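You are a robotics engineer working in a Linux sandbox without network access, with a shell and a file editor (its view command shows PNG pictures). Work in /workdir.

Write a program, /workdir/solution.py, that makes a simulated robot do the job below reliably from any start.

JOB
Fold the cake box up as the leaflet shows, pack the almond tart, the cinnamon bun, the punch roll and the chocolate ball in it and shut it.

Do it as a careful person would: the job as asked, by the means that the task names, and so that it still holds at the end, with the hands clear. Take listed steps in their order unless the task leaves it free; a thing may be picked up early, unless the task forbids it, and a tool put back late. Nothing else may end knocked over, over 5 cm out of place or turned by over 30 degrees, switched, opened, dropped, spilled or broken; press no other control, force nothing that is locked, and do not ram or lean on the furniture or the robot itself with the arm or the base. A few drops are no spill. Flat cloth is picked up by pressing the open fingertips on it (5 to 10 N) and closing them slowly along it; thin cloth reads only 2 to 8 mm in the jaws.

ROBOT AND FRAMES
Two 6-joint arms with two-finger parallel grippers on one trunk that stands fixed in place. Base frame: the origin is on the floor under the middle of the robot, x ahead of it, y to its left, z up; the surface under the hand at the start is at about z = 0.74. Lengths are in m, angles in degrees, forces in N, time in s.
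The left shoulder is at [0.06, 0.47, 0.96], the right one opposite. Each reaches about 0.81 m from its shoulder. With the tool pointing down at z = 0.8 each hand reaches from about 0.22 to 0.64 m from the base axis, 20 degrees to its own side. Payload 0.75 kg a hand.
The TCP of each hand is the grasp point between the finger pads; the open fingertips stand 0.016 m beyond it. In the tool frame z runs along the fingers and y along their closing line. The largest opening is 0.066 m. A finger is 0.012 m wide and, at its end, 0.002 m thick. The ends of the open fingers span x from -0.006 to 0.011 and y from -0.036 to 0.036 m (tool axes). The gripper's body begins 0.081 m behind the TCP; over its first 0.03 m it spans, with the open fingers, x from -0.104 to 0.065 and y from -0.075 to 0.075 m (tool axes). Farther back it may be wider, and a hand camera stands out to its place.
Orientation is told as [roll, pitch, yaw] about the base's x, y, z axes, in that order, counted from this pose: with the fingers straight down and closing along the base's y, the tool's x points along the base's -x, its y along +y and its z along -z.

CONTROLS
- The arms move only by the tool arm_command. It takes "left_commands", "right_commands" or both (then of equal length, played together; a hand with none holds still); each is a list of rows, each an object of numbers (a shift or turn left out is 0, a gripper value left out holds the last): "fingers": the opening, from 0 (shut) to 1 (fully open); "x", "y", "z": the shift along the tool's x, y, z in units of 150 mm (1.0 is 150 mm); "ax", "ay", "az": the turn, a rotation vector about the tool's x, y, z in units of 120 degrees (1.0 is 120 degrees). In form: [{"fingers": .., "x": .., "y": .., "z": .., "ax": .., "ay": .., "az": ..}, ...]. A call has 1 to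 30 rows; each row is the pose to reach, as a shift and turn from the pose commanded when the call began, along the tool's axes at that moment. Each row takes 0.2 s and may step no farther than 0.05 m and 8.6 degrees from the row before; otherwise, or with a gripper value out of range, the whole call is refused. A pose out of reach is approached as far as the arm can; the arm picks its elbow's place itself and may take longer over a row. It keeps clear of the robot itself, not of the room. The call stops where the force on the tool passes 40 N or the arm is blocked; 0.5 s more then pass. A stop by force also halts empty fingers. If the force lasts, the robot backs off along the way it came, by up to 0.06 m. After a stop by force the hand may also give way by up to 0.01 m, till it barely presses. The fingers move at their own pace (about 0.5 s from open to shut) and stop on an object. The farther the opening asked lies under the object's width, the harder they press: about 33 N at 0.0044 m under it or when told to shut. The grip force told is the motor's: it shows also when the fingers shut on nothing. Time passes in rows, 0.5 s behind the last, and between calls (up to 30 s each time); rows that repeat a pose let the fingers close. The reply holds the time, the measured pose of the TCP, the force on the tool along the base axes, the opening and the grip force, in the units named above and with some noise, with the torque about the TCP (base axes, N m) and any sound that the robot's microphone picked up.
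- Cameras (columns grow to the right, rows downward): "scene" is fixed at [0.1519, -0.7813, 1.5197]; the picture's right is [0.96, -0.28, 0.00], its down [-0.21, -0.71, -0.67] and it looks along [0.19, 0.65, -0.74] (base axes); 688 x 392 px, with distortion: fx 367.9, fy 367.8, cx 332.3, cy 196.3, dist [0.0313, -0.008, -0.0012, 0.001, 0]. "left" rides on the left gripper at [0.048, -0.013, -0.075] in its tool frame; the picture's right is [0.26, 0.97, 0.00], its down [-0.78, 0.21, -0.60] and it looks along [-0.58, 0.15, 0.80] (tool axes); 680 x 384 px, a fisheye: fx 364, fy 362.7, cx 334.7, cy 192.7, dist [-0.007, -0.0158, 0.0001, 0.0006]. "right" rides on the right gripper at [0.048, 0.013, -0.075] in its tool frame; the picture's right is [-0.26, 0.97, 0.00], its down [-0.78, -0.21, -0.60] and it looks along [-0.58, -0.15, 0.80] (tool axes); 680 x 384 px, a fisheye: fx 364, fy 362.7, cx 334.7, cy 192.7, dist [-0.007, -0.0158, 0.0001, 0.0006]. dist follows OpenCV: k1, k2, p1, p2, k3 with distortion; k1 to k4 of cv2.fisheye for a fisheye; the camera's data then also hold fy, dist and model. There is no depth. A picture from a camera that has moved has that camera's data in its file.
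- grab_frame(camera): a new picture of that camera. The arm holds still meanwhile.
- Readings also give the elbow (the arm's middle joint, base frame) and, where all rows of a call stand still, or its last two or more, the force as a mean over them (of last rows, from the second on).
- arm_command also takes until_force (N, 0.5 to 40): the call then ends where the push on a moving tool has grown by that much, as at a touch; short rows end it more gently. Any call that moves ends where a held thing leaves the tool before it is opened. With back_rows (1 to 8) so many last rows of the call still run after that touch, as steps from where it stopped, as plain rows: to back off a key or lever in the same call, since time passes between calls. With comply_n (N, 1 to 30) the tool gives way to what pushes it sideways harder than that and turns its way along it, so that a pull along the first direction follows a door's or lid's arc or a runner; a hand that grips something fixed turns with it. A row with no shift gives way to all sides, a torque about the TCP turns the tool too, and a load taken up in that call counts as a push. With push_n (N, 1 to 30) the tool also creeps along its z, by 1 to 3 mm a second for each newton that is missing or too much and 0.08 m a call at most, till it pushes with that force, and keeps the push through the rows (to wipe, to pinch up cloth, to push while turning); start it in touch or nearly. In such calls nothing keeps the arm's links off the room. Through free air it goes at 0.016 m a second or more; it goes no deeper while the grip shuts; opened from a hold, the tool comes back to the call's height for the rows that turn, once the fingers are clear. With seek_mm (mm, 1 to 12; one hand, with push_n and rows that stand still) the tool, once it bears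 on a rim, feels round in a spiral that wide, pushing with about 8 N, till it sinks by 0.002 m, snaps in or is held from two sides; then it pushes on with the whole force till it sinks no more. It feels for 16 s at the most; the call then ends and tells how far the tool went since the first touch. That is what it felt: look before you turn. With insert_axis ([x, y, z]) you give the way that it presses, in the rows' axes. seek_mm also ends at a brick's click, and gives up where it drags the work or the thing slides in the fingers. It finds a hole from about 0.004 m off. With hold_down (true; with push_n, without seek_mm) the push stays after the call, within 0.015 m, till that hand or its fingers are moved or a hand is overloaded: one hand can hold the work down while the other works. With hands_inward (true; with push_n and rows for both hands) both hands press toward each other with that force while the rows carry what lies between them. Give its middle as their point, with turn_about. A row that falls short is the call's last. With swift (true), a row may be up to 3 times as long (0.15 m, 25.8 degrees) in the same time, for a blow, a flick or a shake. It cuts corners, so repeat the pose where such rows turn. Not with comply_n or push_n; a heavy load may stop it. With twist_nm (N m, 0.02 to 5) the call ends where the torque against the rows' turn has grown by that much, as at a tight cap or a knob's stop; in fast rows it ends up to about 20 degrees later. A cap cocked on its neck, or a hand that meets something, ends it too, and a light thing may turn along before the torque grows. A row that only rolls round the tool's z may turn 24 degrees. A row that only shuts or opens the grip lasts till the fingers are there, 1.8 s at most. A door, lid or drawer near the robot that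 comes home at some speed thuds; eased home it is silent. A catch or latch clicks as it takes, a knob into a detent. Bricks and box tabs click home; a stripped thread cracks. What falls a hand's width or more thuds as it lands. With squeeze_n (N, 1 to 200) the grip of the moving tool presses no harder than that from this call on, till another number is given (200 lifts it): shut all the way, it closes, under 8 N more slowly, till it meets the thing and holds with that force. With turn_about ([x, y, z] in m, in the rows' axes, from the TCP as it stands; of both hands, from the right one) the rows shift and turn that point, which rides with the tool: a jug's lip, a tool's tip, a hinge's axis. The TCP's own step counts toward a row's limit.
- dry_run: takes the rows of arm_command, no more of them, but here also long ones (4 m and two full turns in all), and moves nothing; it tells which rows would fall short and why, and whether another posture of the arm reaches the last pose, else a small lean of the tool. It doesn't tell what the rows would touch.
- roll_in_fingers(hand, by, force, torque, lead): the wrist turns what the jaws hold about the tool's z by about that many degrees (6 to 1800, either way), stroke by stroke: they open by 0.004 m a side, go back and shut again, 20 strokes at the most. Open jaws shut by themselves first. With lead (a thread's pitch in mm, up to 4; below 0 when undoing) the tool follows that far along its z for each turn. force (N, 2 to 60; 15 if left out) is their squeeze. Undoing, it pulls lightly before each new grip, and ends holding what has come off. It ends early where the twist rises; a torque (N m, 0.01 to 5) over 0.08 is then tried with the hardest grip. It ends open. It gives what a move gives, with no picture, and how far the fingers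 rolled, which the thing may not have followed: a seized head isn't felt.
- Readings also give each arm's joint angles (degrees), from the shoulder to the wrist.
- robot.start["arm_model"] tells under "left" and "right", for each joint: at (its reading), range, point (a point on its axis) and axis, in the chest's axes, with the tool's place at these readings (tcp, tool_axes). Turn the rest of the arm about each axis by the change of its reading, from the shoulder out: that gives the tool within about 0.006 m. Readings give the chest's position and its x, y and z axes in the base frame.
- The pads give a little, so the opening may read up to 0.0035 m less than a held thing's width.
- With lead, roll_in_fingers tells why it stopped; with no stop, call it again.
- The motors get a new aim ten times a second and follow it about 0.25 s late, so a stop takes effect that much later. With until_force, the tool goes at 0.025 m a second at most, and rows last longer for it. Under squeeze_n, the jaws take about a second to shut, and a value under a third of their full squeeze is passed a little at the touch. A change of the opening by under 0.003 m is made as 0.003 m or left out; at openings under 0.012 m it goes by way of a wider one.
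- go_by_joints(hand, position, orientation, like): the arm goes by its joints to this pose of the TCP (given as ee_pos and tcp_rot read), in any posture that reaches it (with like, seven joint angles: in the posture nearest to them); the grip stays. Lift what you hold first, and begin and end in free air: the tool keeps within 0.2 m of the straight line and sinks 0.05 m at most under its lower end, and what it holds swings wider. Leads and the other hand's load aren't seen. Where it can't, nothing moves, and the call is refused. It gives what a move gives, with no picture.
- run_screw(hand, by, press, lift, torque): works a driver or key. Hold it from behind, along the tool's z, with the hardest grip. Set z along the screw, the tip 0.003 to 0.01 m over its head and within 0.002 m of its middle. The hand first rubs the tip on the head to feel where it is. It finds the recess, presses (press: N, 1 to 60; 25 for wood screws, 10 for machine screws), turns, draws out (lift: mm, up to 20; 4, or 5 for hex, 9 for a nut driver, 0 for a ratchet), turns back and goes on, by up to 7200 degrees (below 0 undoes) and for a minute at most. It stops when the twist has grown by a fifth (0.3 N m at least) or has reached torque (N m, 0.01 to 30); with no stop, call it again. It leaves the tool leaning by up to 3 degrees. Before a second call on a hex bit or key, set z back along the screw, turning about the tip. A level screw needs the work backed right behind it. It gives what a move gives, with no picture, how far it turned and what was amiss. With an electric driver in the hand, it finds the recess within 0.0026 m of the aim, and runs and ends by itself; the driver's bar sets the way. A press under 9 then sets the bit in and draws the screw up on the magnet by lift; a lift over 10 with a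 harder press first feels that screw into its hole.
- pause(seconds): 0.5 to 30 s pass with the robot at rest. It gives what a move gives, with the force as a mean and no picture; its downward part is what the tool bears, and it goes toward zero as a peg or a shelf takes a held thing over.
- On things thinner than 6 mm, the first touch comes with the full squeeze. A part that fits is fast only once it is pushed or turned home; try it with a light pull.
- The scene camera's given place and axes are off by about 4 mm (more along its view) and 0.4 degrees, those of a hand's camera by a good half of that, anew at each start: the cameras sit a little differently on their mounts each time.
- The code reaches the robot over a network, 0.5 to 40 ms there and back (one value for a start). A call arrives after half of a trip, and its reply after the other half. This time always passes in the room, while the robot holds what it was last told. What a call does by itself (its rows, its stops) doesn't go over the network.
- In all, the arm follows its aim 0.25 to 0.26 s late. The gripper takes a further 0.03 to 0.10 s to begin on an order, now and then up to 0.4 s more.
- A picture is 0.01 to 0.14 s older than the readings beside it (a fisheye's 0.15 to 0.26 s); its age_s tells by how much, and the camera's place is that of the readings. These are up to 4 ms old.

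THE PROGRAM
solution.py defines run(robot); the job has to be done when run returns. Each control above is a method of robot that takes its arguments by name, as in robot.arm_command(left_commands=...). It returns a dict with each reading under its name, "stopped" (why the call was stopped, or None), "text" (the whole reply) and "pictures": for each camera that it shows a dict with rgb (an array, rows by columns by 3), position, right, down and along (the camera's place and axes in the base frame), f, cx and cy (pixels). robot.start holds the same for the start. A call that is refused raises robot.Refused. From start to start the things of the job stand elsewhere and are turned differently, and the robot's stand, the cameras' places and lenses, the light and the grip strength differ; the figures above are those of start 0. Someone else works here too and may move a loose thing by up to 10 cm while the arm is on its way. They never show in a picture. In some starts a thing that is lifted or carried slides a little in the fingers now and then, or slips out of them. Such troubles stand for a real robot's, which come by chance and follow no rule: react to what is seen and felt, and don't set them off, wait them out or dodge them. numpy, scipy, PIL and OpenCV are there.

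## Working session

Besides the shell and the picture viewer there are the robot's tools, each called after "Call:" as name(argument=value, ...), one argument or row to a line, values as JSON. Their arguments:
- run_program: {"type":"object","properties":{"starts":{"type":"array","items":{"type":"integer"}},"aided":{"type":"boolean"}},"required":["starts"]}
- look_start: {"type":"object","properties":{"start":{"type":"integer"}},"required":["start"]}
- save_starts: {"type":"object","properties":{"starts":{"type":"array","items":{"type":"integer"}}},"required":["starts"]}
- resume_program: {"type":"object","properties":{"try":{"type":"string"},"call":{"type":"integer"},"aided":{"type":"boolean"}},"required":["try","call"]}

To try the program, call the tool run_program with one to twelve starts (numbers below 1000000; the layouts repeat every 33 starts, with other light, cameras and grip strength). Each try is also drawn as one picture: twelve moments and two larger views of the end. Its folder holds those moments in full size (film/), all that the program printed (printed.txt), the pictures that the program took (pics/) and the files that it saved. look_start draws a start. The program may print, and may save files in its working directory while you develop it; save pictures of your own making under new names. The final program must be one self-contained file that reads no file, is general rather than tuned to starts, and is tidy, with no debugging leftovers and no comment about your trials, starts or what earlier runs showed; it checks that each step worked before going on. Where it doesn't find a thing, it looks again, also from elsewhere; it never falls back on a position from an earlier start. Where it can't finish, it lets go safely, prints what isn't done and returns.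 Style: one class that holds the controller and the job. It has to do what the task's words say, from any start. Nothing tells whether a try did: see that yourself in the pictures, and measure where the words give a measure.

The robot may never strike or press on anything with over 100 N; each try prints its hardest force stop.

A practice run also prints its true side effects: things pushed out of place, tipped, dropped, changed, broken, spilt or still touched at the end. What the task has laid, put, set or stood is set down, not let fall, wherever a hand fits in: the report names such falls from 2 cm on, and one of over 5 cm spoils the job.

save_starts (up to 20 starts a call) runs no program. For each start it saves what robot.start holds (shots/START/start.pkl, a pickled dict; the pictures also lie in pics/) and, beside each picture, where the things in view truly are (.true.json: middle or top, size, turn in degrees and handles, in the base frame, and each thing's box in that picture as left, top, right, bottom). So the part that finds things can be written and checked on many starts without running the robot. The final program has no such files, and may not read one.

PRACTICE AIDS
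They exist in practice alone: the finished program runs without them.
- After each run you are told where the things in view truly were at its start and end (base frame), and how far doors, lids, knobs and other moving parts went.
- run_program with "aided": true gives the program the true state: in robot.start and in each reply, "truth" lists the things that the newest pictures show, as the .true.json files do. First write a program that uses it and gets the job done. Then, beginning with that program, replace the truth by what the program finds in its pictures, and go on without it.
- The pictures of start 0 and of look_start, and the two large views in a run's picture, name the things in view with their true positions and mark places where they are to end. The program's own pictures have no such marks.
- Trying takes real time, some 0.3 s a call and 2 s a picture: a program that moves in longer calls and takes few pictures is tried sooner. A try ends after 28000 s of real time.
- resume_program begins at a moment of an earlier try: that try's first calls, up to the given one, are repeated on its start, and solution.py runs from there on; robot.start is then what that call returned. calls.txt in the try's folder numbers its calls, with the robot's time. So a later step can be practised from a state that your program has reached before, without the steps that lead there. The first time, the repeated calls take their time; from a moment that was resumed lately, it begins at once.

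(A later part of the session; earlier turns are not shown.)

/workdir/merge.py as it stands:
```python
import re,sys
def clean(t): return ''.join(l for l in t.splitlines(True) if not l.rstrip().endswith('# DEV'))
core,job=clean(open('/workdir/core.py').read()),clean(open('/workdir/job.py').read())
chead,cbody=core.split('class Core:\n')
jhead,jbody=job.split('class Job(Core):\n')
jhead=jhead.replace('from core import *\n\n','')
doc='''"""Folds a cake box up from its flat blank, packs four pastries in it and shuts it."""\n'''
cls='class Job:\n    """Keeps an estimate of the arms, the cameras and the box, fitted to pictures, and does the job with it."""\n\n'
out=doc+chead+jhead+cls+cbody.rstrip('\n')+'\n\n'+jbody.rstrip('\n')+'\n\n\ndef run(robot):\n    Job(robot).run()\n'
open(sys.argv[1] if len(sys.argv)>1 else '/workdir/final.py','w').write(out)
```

View /workdir/ends.jpg

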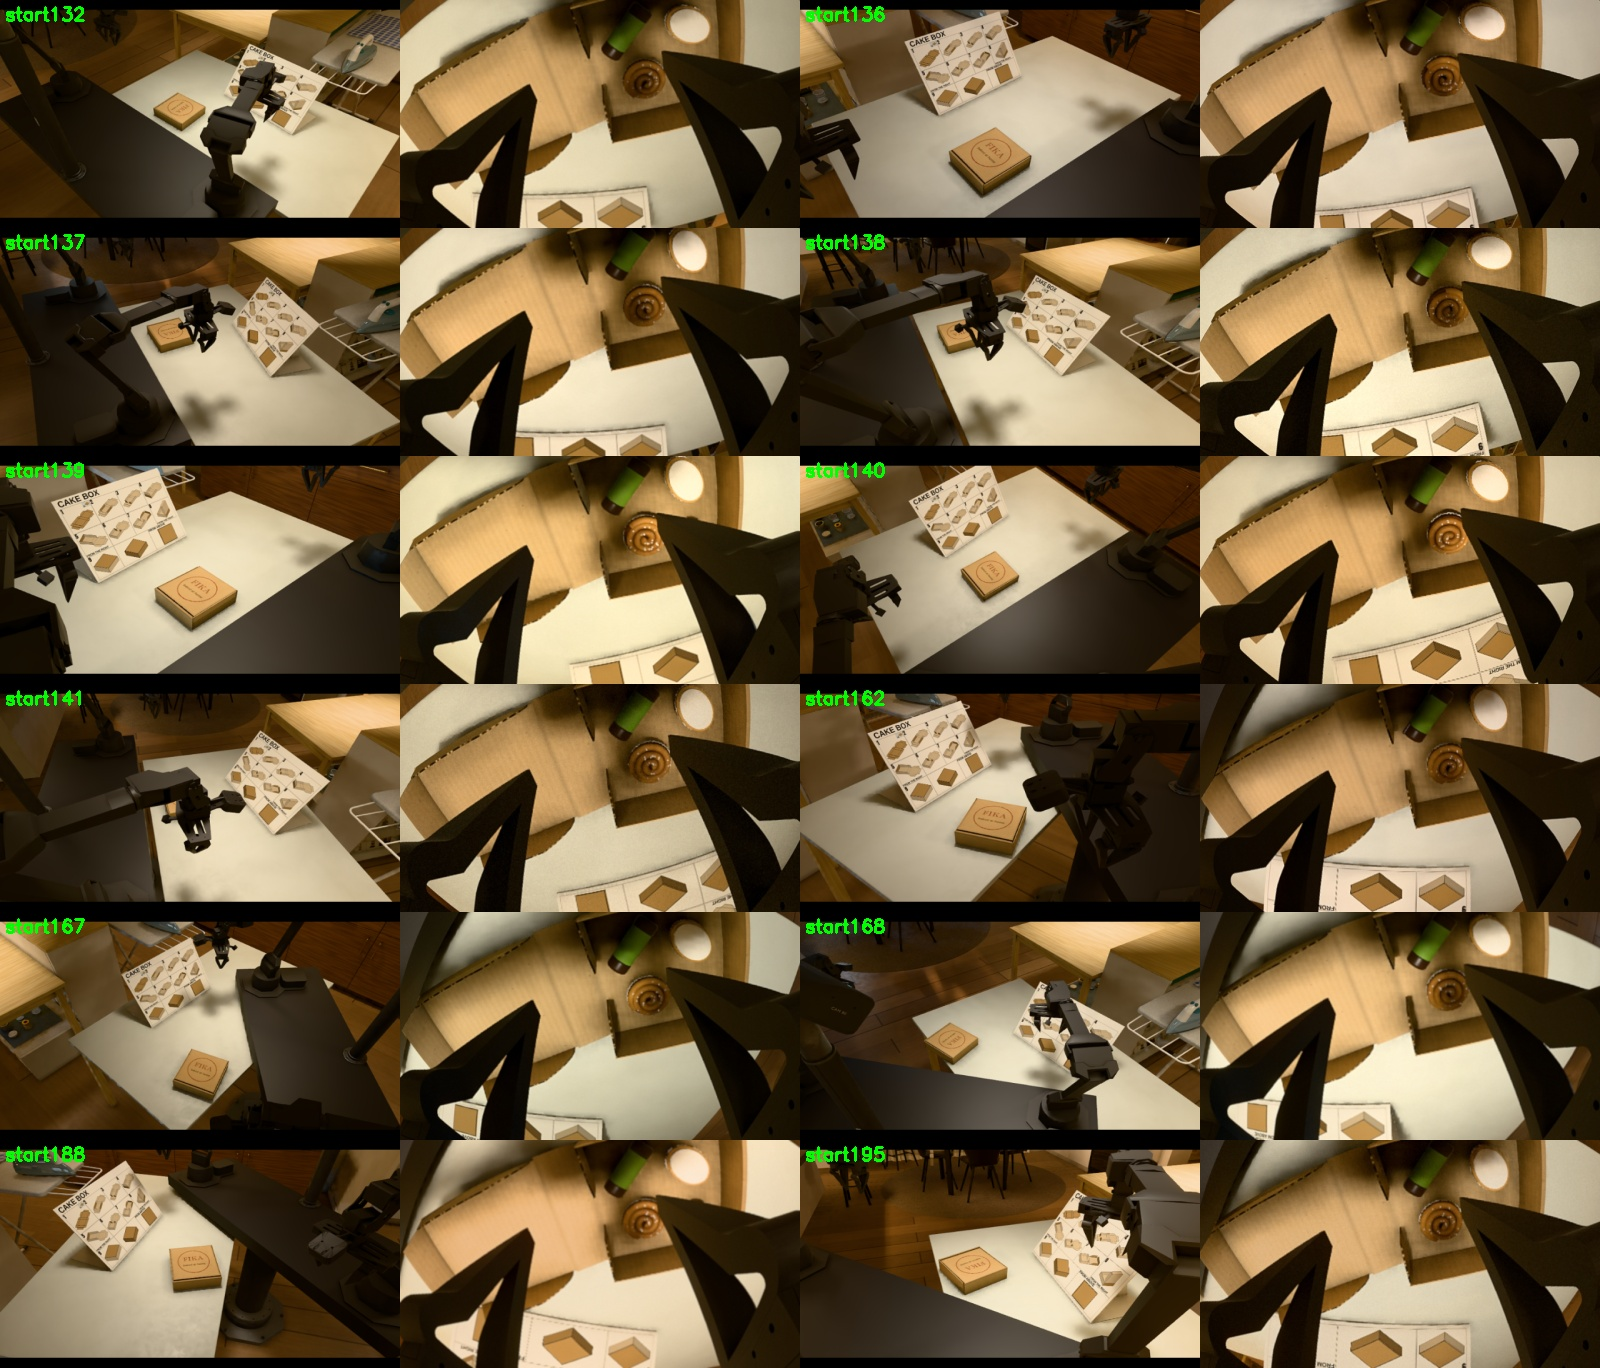

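```bash
cd /workdir && python3 merge.py solution.py && python3 -m py_compile solution.py && wc solution.py && sed -n 1,420p solution.py
```

```text
 1757 12261 94263 solution.py
"""Folds a cake box up from its flat blank, packs four pastries in it and shuts it."""
import re
from contextlib import suppress
from functools import partial
from itertools import product

import cv2
import numpy as np
from scipy.ndimage import map_coordinates
from scipy.spatial.transform import Rotation

# Lengths are in millimetres and angles in degrees, except in calls to the robot.
TABLE = 740.0
HANDS = ('left', 'right')
SIDE = {'right': 1, 'left': -1}
DOWN = np.diag([-1.0, 1.0, -1.0])
EX, EY, EZ = np.eye(3)
SHOULDER = {hand: np.array([60.0, -470.0 * s, 960.0]) for hand, s in SIDE.items()}

# The arm: upper arm (forward, up), forearm, wrist to TCP.
UPPER, FORE, HAND = np.array([59.6, 0.0, 300.0]), 300.0, 199.7
# In the tool frame: the end of the shut fingers, and the corners of the gripper's body.
TIP = np.array([3.7, 0.0, 16.0])
BODY = np.array([(x, y, z) for x, z in ((65, -70), (-104, -81)) for y in (-28, 28)])
# Silhouette lines of the finger nearer to the hand camera and of the farther one.
FINGER_LINES = np.array([
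    [[[9, 4.4, 14], [14, 18.1, -14]], [[7, -0.2, 16], [1.5, -0.25, 16]], [[-1.45, 0, 14], [-3.95, 0, -14]]],
    [[[9, 5.6, 14], [14, 20.5, -14]], [[7, -0.25, 16], [1.5, -0.25, 16]], [[-1.15, 0, 14], [-7.0, 0, -14]]]])


class Trouble(Exception):
    """A step could not be done."""


class Stopped(Trouble):
    """A move was cut short."""


def mirrored(half):
    return half + [(-x, y) for x, y in half[::-1]]


def blank():
    """The panels of the box: name -> (parent, point on the crease, crease axis, outline), lying flat.

    The origin is the middle of the floor; y runs towards the lid and x towards the right side.
    """
    panels = {
        'floor': (None, (0, 0), (1, 0), mirrored([(83.5, -87.1), (83.5, 87.1)])),
        'front': ('floor', (0, -87.1), (-1, 0), mirrored([(84.3, -139.2), (84.3, -87.1)])),
        'top': ('front', (0, -139.2), (-1, 0), mirrored([(81.3, -143.9), (82.5, -139.2)])),
        'inner': ('top', (0, -143.9), (-1, 0), mirrored(
            [(29.5, -194.5), (30.5, -196.2), (62, -196.2), (63, -194.5), (78.5, -194.5), (81.3, -143.9)])),
        'back': ('floor', (0, 87.1), (1, 0), mirrored([(83, 87.1), (83, 139.3)])),
        'lid': ('back', (0, 139.3), (1, 0), mirrored([(80.3, 139.3), (80.3, 307)])),
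        'flap': ('lid', (0, 307), (1, 0), mirrored([(75, 307), (64, 352.4)])),
    }
    for s, tag in ((1, '+'), (-1, '-')):
        for name, parent, point, axis, outline in (
                ('side', 'floor', (83.5, 0), (0, -s), [(83.5, -84.7), (135.6, -84.7), (135.6, 84.7), (83.5, 84.7)]),
                ('ear', 'side' + tag, (110, -84.7), (-1, 0),
                 [(86, -144.4), (124.5, -144.4), (134.5, -126), (134.5, -84.7), (86, -84.7)]),
                ('heel', 'side' + tag, (110, 84.7), (1, 0),
                 [(86.3, 84.7), (134.5, 84.7), (134.5, 122.5), (124.3, 142), (86.3, 142)]),
                ('wing', 'lid', (80.3, 222), (0, -s),
                 [(80.3, 143.8), (88, 146.5), (96, 152), (110.3, 168), (124.3, 192), (124.3, 284.6), (80.3, 302)])):
            panels[name + tag] = (parent, (s * point[0], point[1]), axis, [(s * x, y) for x, y in outline][::s])
    return panels


PANELS = blank()
NAMES = list(PANELS)
MAP_CORNER, MAP_SHAPE, MAP_STEP = np.array([200.0, -100.0]), (54, 58), 10.0
SLOTS = [[(s * 28, -84), (s * 28, -80.3), (s * 64.5, -80.3), (s * 64.5, -84)][::s] for s in (1, -1)]

# Layout of the estimated state: for each arm its joint offsets, base shift and camera mount;
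# the scene camera's mount; the box's place (x, y, yaw) and its creases; the error of one picture.
ARM = {'left': 0, 'right': 15}
SCENE, BOX, SHOT, SIZE = 30, 36, 53, 59
CREASE = {name: BOX + 2 + i for i, name in enumerate(NAMES) if i}


def turn(axis, angle=None):
    """Rotation matrix about a unit axis, or of a rotation vector."""
    axis = np.asarray(axis, float)
    return cv2.Rodrigues(np.radians(axis if angle is None else axis * angle))[0]


def turn_vector(R):
    return Rotation.from_matrix(R).as_rotvec(degrees=True)


def unit(v):
    v = np.asarray(v, float)
    return v / (np.linalg.norm(v, axis=-1, keepdims=True) + 1e-12)


def wrap(angle):
    return (angle + 180) % 360 - 180


def chain(hand, q):
    """TCP, tool axes and the (point, axis) of each joint at joint angles q."""
    s = SIDE[hand]
    shoulder = SHOULDER[hand]
    A = turn(EZ, s * q[0])
    elbow = shoulder + A @ turn(EY, q[1]) @ UPPER
    F = A @ turn(EY, q[1] + q[2])
    wrist = elbow + FORE * F[:, 2]
    G = F @ turn(EZ, s * q[3])
    R = G @ turn(EY, q[4]) @ turn(EZ, s * q[5])
    joints = [(shoulder, s * EZ), (shoulder, A[:, 1]), (elbow, A[:, 1]),
              (wrist, s * F[:, 2]), (wrist, G[:, 1]), (wrist, s * R[:, 2])]
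    return wrist + HAND * R[:, 2], R, joints


def solve(hand, p, R, like=None):
    """Joint angles of a tool pose, in the wrist posture nearest to `like`; None out of reach."""
    s = SIDE[hand]
    w = p - HAND * R[:, 2] - SHOULDER[hand]
    d, upper = np.linalg.norm(w), np.linalg.norm(UPPER)
    if not 60 < d < upper + FORE:
        return None
    heading, slope = np.degrees([np.arctan2(w[1], w[0]), np.arctan2(np.hypot(w[0], w[1]), w[2])])
    lift = slope - np.degrees(np.arccos((upper ** 2 + d * d - FORE ** 2) / (2 * upper * d))
                              + np.arctan2(UPPER[0], UPPER[2]))
    fore = slope + np.degrees(np.arccos((FORE ** 2 + d * d - upper ** 2) / (2 * FORE * d)))
    M = (turn(EZ, heading) @ turn(EY, fore)).T @ R
    bend, roll = np.degrees([np.arccos(np.clip(M[2, 2], -1, 1)), np.arctan2(M[1, 2], M[0, 2])])
    if abs(roll) > 145 if like is None else abs(wrap(s * roll - like[3])) > 90:
        bend, roll = -bend, wrap(roll + 180)
    N = (turn(EZ, roll) @ turn(EY, bend)).T @ M
    return np.array([s * heading, lift, fore - lift, s * roll, bend, s * np.degrees(np.arctan2(N[1, 0], N[0, 0]))])


def stretch(hand, p, R=DOWN):
    """How far the wrist is from the shoulder at a tool pose, or when the tool points down at a place on the table."""
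    return np.linalg.norm(np.r_[p, TABLE + 20][:3] - HAND * R[:, 2] - SHOULDER[hand])


def servo_error(hand, q, press=0.0):
    """How far each joint sags past its command while the tool presses down, and how far friction holds it back."""
    p, R, joints = chain(hand, q)
    shoulder, elbow, wrist = joints[0][0], joints[2][0], joints[3][0]
    weights = [(shoulder + 0.65 * (elbow - shoulder), 8.8, 1), (elbow + 0.6 * (wrist - elbow), 8.3, 2),
               (wrist + R @ [-8, 0, 90], 7.4, 5), (p + R @ TIP, -press, 5)]
    load = np.array([sum(w * (a[1] * (c[0] - o[0]) - a[0] * (c[1] - o[1])) for c, w, k in weights if k >= j) / 1000
                     for j, (o, a) in enumerate(joints)])
    return load * [0, 0.152, 0.145, 0.85, 0.8, 0], np.array([0.24, 0.3 + 0.055 * abs(load[1]), 0.46, 0.15, 0.1, 0.38])


def project(lens, position, axes, points):
    """Pixels of points for a camera at `position` whose `axes` are its right, down and along."""
    x, y, z = np.moveaxis((points - position) @ axes, -1, 0)
    k = lens['dist']
    if lens['model'] == 'fisheye':
        r = np.hypot(x, y) + 1e-9
        t = np.arctan2(r, z)
        scale = t * np.polyval([k[3], k[2], k[1], k[0], 1], t * t) / r
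        u, v, unseen = x * scale, y * scale, t > 1.35
    else:
        x, y = x / np.maximum(z, 1), y / np.maximum(z, 1)
        r = x * x + y * y
        scale = np.polyval([k[4], k[1], k[0], 1], r)
        u = x * scale + 2 * k[2] * x * y + k[3] * (r + 2 * x * x)
        v = y * scale + 2 * k[3] * x * y + k[2] * (r + 2 * y * y)
        unseen = r > 2.5
    pixels = np.stack([u * lens['f'] + lens['cx'], v * lens['fy'] + lens['cy']], -1)
    pixels[unseen] = -1000
    return pixels


def panel_frames(x):
    """For each panel the rotation and shift that take its flat coordinates to the base frame."""
    frames = {'floor': (turn(EZ, x[BOX + 2]), np.array([x[BOX], x[BOX + 1], TABLE + 1]))}
    for name in NAMES[1:]:
        parent, point, axis, _ = PANELS[name]
        R, t = frames[parent]
        folded = R @ turn([*axis, 0], x[CREASE[name]])
        frames[name] = folded, t + (R - folded) @ [*point, 0]
    return frames


def inside(outline, points):
    a = np.asarray(outline, float)
    b = np.roll(a, -1, 0)
    x, y = points[:, :1], points[:, 1:2]
    spans = (a[:, 1] > y) != (b[:, 1] > y)
    return (spans & (x < a[:, 0] + (y - a[:, 1]) * (b[:, 0] - a[:, 0]) / (b[:, 1] - a[:, 1] + 1e-9))).sum(1) % 2 == 1


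def first_hit(frames, origin, points):
    """Distance along the rays from origin through the points to the nearest card, and that panel's index."""
    rays = unit(points - origin)
    depth, which = np.full(len(rays), np.inf), np.full(len(rays), -1)
    for i, name in enumerate(NAMES):
        R, t = frames[name]
        o, d = (origin - t) @ R, rays @ R
        s = -o[2] / np.where(abs(d[:, 2]) < 1e-9, 1e-9, d[:, 2])
        at = o[:2] + s[:, None] * d[:, :2]
        hit = (s > 0) & (s < depth) & inside(PANELS[name][3], at)
        if not i:
            hit &= ~inside(SLOTS[0], at) & ~inside(SLOTS[1], at)
        depth[hit], which[hit] = s[hit], i
    return depth, which


def edge_samples(step=5.0):
    """Points along all panel edges: panel index, flat place, direction and inward normal."""
    index, place, along = [], [], []
    for i, outline in list(enumerate(p[3] for p in PANELS.values())) + [(0, s) for s in SLOTS]:
        corners = np.array(outline, float)
        for a, b in zip(corners, np.roll(corners, -1, 0)):
            length = np.linalg.norm(b - a)
            count = int((length - 3) / step)
            for k in range(count):
                index.append(i)
                place.append([*(a + unit(b - a) * (1.5 + (length - 3) * (k + 0.5) / count)), 0])
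                along.append([*unit(b - a), 0])
    return np.array(index), np.array(place), np.array(along), np.cross(EZ, along)


EDGE_PANEL, EDGE_PLACE, EDGE_ALONG, EDGE_INWARD = edge_samples()


def ramp(values, low, high):
    return np.clip((values - low) / (high - low), 0, 1).astype(np.float32)


def filled(image, size):
    """The image with all hollows narrower than `size` filled up."""
    return cv2.morphologyEx(np.float32(image), cv2.MORPH_CLOSE, np.ones((size, size)))


def pastry_looks(name, u, v):
    """The height of a pastry's outline, and (colour, weight, region) of what is seen at places (u, v) around it."""
    r, oval, side = np.hypot(u, v), np.hypot(u / 27.5, v / 19.5), abs(v) < 10
    return {
        'almond tart': (21, [('crust', 1.4, abs(oval - 1) < 0.06), ('crust', -1.8, oval < 0.8), ('dark', -2, oval < 0.8),
                             ('green', -2, oval < 0.8), ('orange', -1, oval < 0.8)]),
        'cinnamon bun': (17, [('swirled', 0.7, r < 25), ('orange', 0.35, r < 25), ('orange', -1, abs(r - 34) < 4)]),
        'punch roll': (17, [('green', 0.8, side & (abs(u) < 19)), ('dark', 0.2, side & (abs(abs(u) - 27) < 5)),
                            ('green', -1, (abs(abs(v) - 19) < 4) & (abs(u) < 25))]),
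        'chocolate ball': (12, [('speckled', 1.1, r < 16), ('speckled', -1, abs(r - 28) < 4), ('orange', -0.6, r < 16)]),
    }[name]


# For each flap that is lifted off the table: the creases it turns by, its width, and where along it to work.
FLAPS = {'side+': (['side+'], 52.1, 0), 'side-': (['side-'], 52.1, 0), 'inner': (['top', 'inner'], 53.0, 0),
         'wing+': (['wing+'], 44.0, 0), 'wing-': (['wing-'], 44.0, 15), 'flap': (['flap'], 45.4, 0)}
DEPTH = 15.0  # of a pinch over a panel's edge
# For each pastry: length, width, height, its place in the box and the squeeze (N) that holds it without a dent.
PASTRIES = {'almond tart': (59, 44, 24, (33, -33), 2), 'cinnamon bun': (54, 53, 26, (-29, 29), 2),
            'punch roll': (68, 25, 25, (37, 37), 1), 'chocolate ball': (39, 38, 32, (-38, -38), 2.5)}
LOCKED = dict.fromkeys(('front', 'top', 'inner', 'ear+', 'ear-', 'side+', 'side-'), 89.5)
# How the back wall, the lid and its flap may stand while the box is being shut.
LID_DOWN = [(88, 92, 88), (87, 84, 92), (87, 64, 57), (87, 62, 38)]
LID_UP = [(70, 50, 45), (55, 55, 45), (45, 40, 45), (35, 15, 45), (20, 0, 45)]
# How the work is laid out on a table that stands square to the robot, and on one that stands at an angle:
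# the stations (x, y, yaw) where the arms reach each part of the box, the line (normal, distance) beyond which
# the pastries wait, and how far the right hand slants aside so that its wrist is never stretched straight.
SQUARE = {'sides': (388, -200, 180), 'ears': (360, -200, 180), 'front': (340, -135, 180), 'heels': (390, -130, 180),
          'lid': (390, -130, 180), 'far wing': (408, -55, 160), 'back': (340, -135, 180), 'packing': (360, 10, 180),
          'waiting': ((0, 1), 175), 'slant': 0}
OBLIQUE = {'sides': (385, -117, 135), 'ears': (340, -172, 135), 'front': (363, -49, 137), 'heels': (404, -8, 145),
           'lid': (484, -28, 137), 'far wing': (462, 0, 142), 'back': (400, 11, 153), 'packing': (400, 11, 153),
           'waiting': ((0.707, 0.707), 475), 'slant': 22}
# Views of the blank that calibrate a hand: where along it to look, the tool's yaw and tilt, and its height.
CALIBRATION = {'right': ((60, 0, (0, 10), 200), (-60, -50, (15, 0), 130), (-60, 50, (-15, -10), 110),
                         (40, 100, (0, -20), 150), (120, -95, (0, 0), 120), (0, 0, (10, 25), 120)),
               'left': ((-100, -60, (0, 0), 200), (-140, 0, (-20, 0), 130), (-150, -130, (-10, -15), 120),
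                        (-150, 50, (-25, 10), 140), (-160, -90, (0, 15), 110), (-130, -20, (-35, -10), 120))}


def family(name):
    """A panel and all that hang on it."""
    return [name] + [m for n in NAMES if PANELS[n][0] == name for m in family(n)]


def front_states(*states):
    """The creases' angles for each pair of the front wall's angle and the inner wall's fold."""
    return [{'front': front, 'top': fold / 2, 'inner': fold / 2} for front, fold in states]


def easiest(choices):
    """The rest of the first (stretch, ...) that leaves the arm room to spare, or else of the one that leaves most."""
    needed, *rest = min(choices, key=lambda choice: max(choice[0], 590))
    if needed == np.inf:
        raise Trouble('a place is out of reach')
    return rest


def arc(start, end, step):
    return np.linspace(start, end, int(abs(end - start) / step) + 2)[1:]


class Job:
    """Keeps an estimate of the arms, the cameras and the box, fitted to pictures, and does the job with it."""

    def __init__(self, robot):
        self.robot = robot
        self.reading = robot.start
        self.x = np.zeros(SIZE)
        arm = [1, 0.7, 0.7, 3, 3, 4, 6, 6, 4, 0.9, 0.9, 3.4, 0.25, 0.25, 0.25]
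        self.P = np.diag(np.square(arm * 2 + [4, 4, 10, 0.5, 0.5, 0.5] + [15, 15, 3] + [0.01] * 14 + [1] * 6))
        self.goal = {hand: self.joints(hand) for hand in HANDS}
        self.aim = {hand: q - servo_error(hand, q)[0] for hand, q in self.goal.items()}
        self.way = {hand: np.zeros(6) for hand in HANDS}
        self.press = {hand: 0.0 for hand in HANDS}
        self.gap = {hand: 66.0 for hand in HANDS}
        self.merit = self.clicks = 0
        self.places, self.doubted = {}, np.zeros(2)
        self.pale, self.table = np.zeros(MAP_SHAPE, np.uint8), np.zeros((1, 2), np.float32)
        self.layout = None

    # ---- where the hands and cameras truly are

    def joints(self, hand):
        r = self.reading
        R = Rotation.from_euler('xyz', r[hand + '_tcp_rot'], degrees=True).as_matrix() @ DOWN
        told = np.delete(r[hand + '_joint angles'], 2)
        q = solve(hand, 1000 * np.array(r[hand + '_ee_pos']), R, told)
        return told if q is None or abs(q - told).max() > 0.5 else q

    def tool(self, hand, q=None, x=None):
        x = (self.x if x is None else x)[ARM[hand]:]
        p, R, _ = chain(hand, (self.joints(hand) if q is None else q) + x[:6])
        return p + x[6:9], R

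    def joints_for(self, hand, p, R, like=None):
        x = self.x[ARM[hand]:]
        q = solve(hand, p - x[6:9], R, like)
        return None if q is None else q - x[:6]

    def opening(self, hand):
        return 1000 * self.reading[hand + '_opening']

    @staticmethod
    def mount(hand, x):
        """Place and axes of a hand's camera in its tool frame."""
        s, x = SIDE[hand], x[ARM[hand]:]
        axes = np.array([[-0.2560 * s, -0.7757, -0.5768], [0.9667, -0.2054 * s, -0.1527 * s], [0, -0.5967, 0.8025]])
        return np.array([48, 12.45 * s, -74.6]) + axes @ x[9:12], axes @ turn(x[12:15])

    def camera(self, shot, x=None):
        x = self.x if x is None else x
        if shot['name'] == 'scene':
            axes = np.c_[shot['right'], shot['down'], shot['along']]
            return 1000 * np.array(shot['position']) + axes @ x[SCENE:SCENE + 3], axes @ turn(x[SCENE + 3:SCENE + 6])
        p, R = self.tool(shot['name'], shot['joints'], x)
        place, axes = self.mount(shot['name'], x)
        return p + R @ place + x[SHOT:SHOT + 3], turn(x[SHOT + 3:SHOT + 6]) @ R @ axes

    def call(self, control, **arguments):
        try:
            reply = getattr(self.robot, control)(**arguments)
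        except self.robot.Refused as refusal:
            raise Stopped(str(refusal)) from refusal
        if 'time' in reply:
            self.reading = reply
        self.clicks += ''.join(re.findall('heard:.*', reply['text'])).count('click')
        return reply

    def photo(self, name):
        if name != 'scene':
            self.call('pause', seconds=0.5)
        shot = dict(self.call('grab_frame', camera=name)['pictures'][name], name=name)
        if name != 'scene':
            shot['joints'], shot['opening'] = self.joints(name), self.opening(name)
        self.x[SHOT:] = 0
        self.P[SHOT:], self.P[:, SHOT:] = 0, 0
        self.P[SHOT:, SHOT:] = np.diag(np.square([0.5] * 3 + [0.12] * 3))
        return shot

    # ---- fitting the model to pictures

    def fit(self, shot, find_edges, rounds=7, free=None):
        """Updates the state from the edges in one picture; returns the share of the expected edges that agree.

        find_edges(x) gives a function from a state to pixels, the edges' normals there, and a search along those.
        """
        x, P = self.x.copy(), self.P.copy()
        information = np.linalg.inv(self.P)
        for k in range(rounds):
            spread = P + self.P * 0.3 ** k
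            pixels, normal, search = find_edges(x)
            if len(normal) < 8:
                self.merit = -np.inf
                return 0.0
            here = pixels(x)
            J = np.zeros((len(here), SIZE))
            for i in free or self.free(shot):
                J[:, i] = ((pixels(x + 0.01 * np.eye(SIZE)[i]) - here) * normal).sum(1) / 0.01
            sigma = np.sqrt(np.einsum('ij,jk,ik->i', J, spread, J))
            offset, found, expected = search(here, np.clip(2.5 * sigma + 2.5, 3, 45))
            step = np.zeros(SIZE)
            for scale in (1, 0.5, 0.25, 0.25):
                noise = np.hypot(0.7, scale * sigma)
                weight = found / (1 + ((offset - J @ step) / noise) ** 2) / (4 * noise ** 2)
                P = np.linalg.inv(information + J.T @ (J * weight[:, None]))
                step = P @ (J.T @ (weight * offset) - information @ (x - self.x))
            x = x + step
        self.x, self.P = x, (P + P.T) / 2
        agrees = found & (abs(offset - J @ step) < 1.5)
        self.merit = expected @ np.where(agrees, 2, -2)
        return float(expected @ agrees / max(expected.sum(), 20))

    def free(self, shot):
        own = range(SCENE, BOX) if shot['name'] == 'scene' else \
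            [*range(ARM[shot['name']], ARM[shot['name']] + 15), *range(SHOT, SIZE)]
        return [*own, *(i for i in range(BOX, SHOT) if self.P[i, i] > 0.001)]

    @staticmethod
    def profiles(image, pixels, normal, reach=48, outside=0.0):
        steps = np.arange(-reach, reach + 0.1, 0.5)
        at = pixels[:, None] + normal[:, None] * steps[:, None]
        return steps, map_coordinates(image, [at[..., 1], at[..., 0]], order=1, cval=outside)

    @staticmethod
    def best_step(steps, score, width, least):
```

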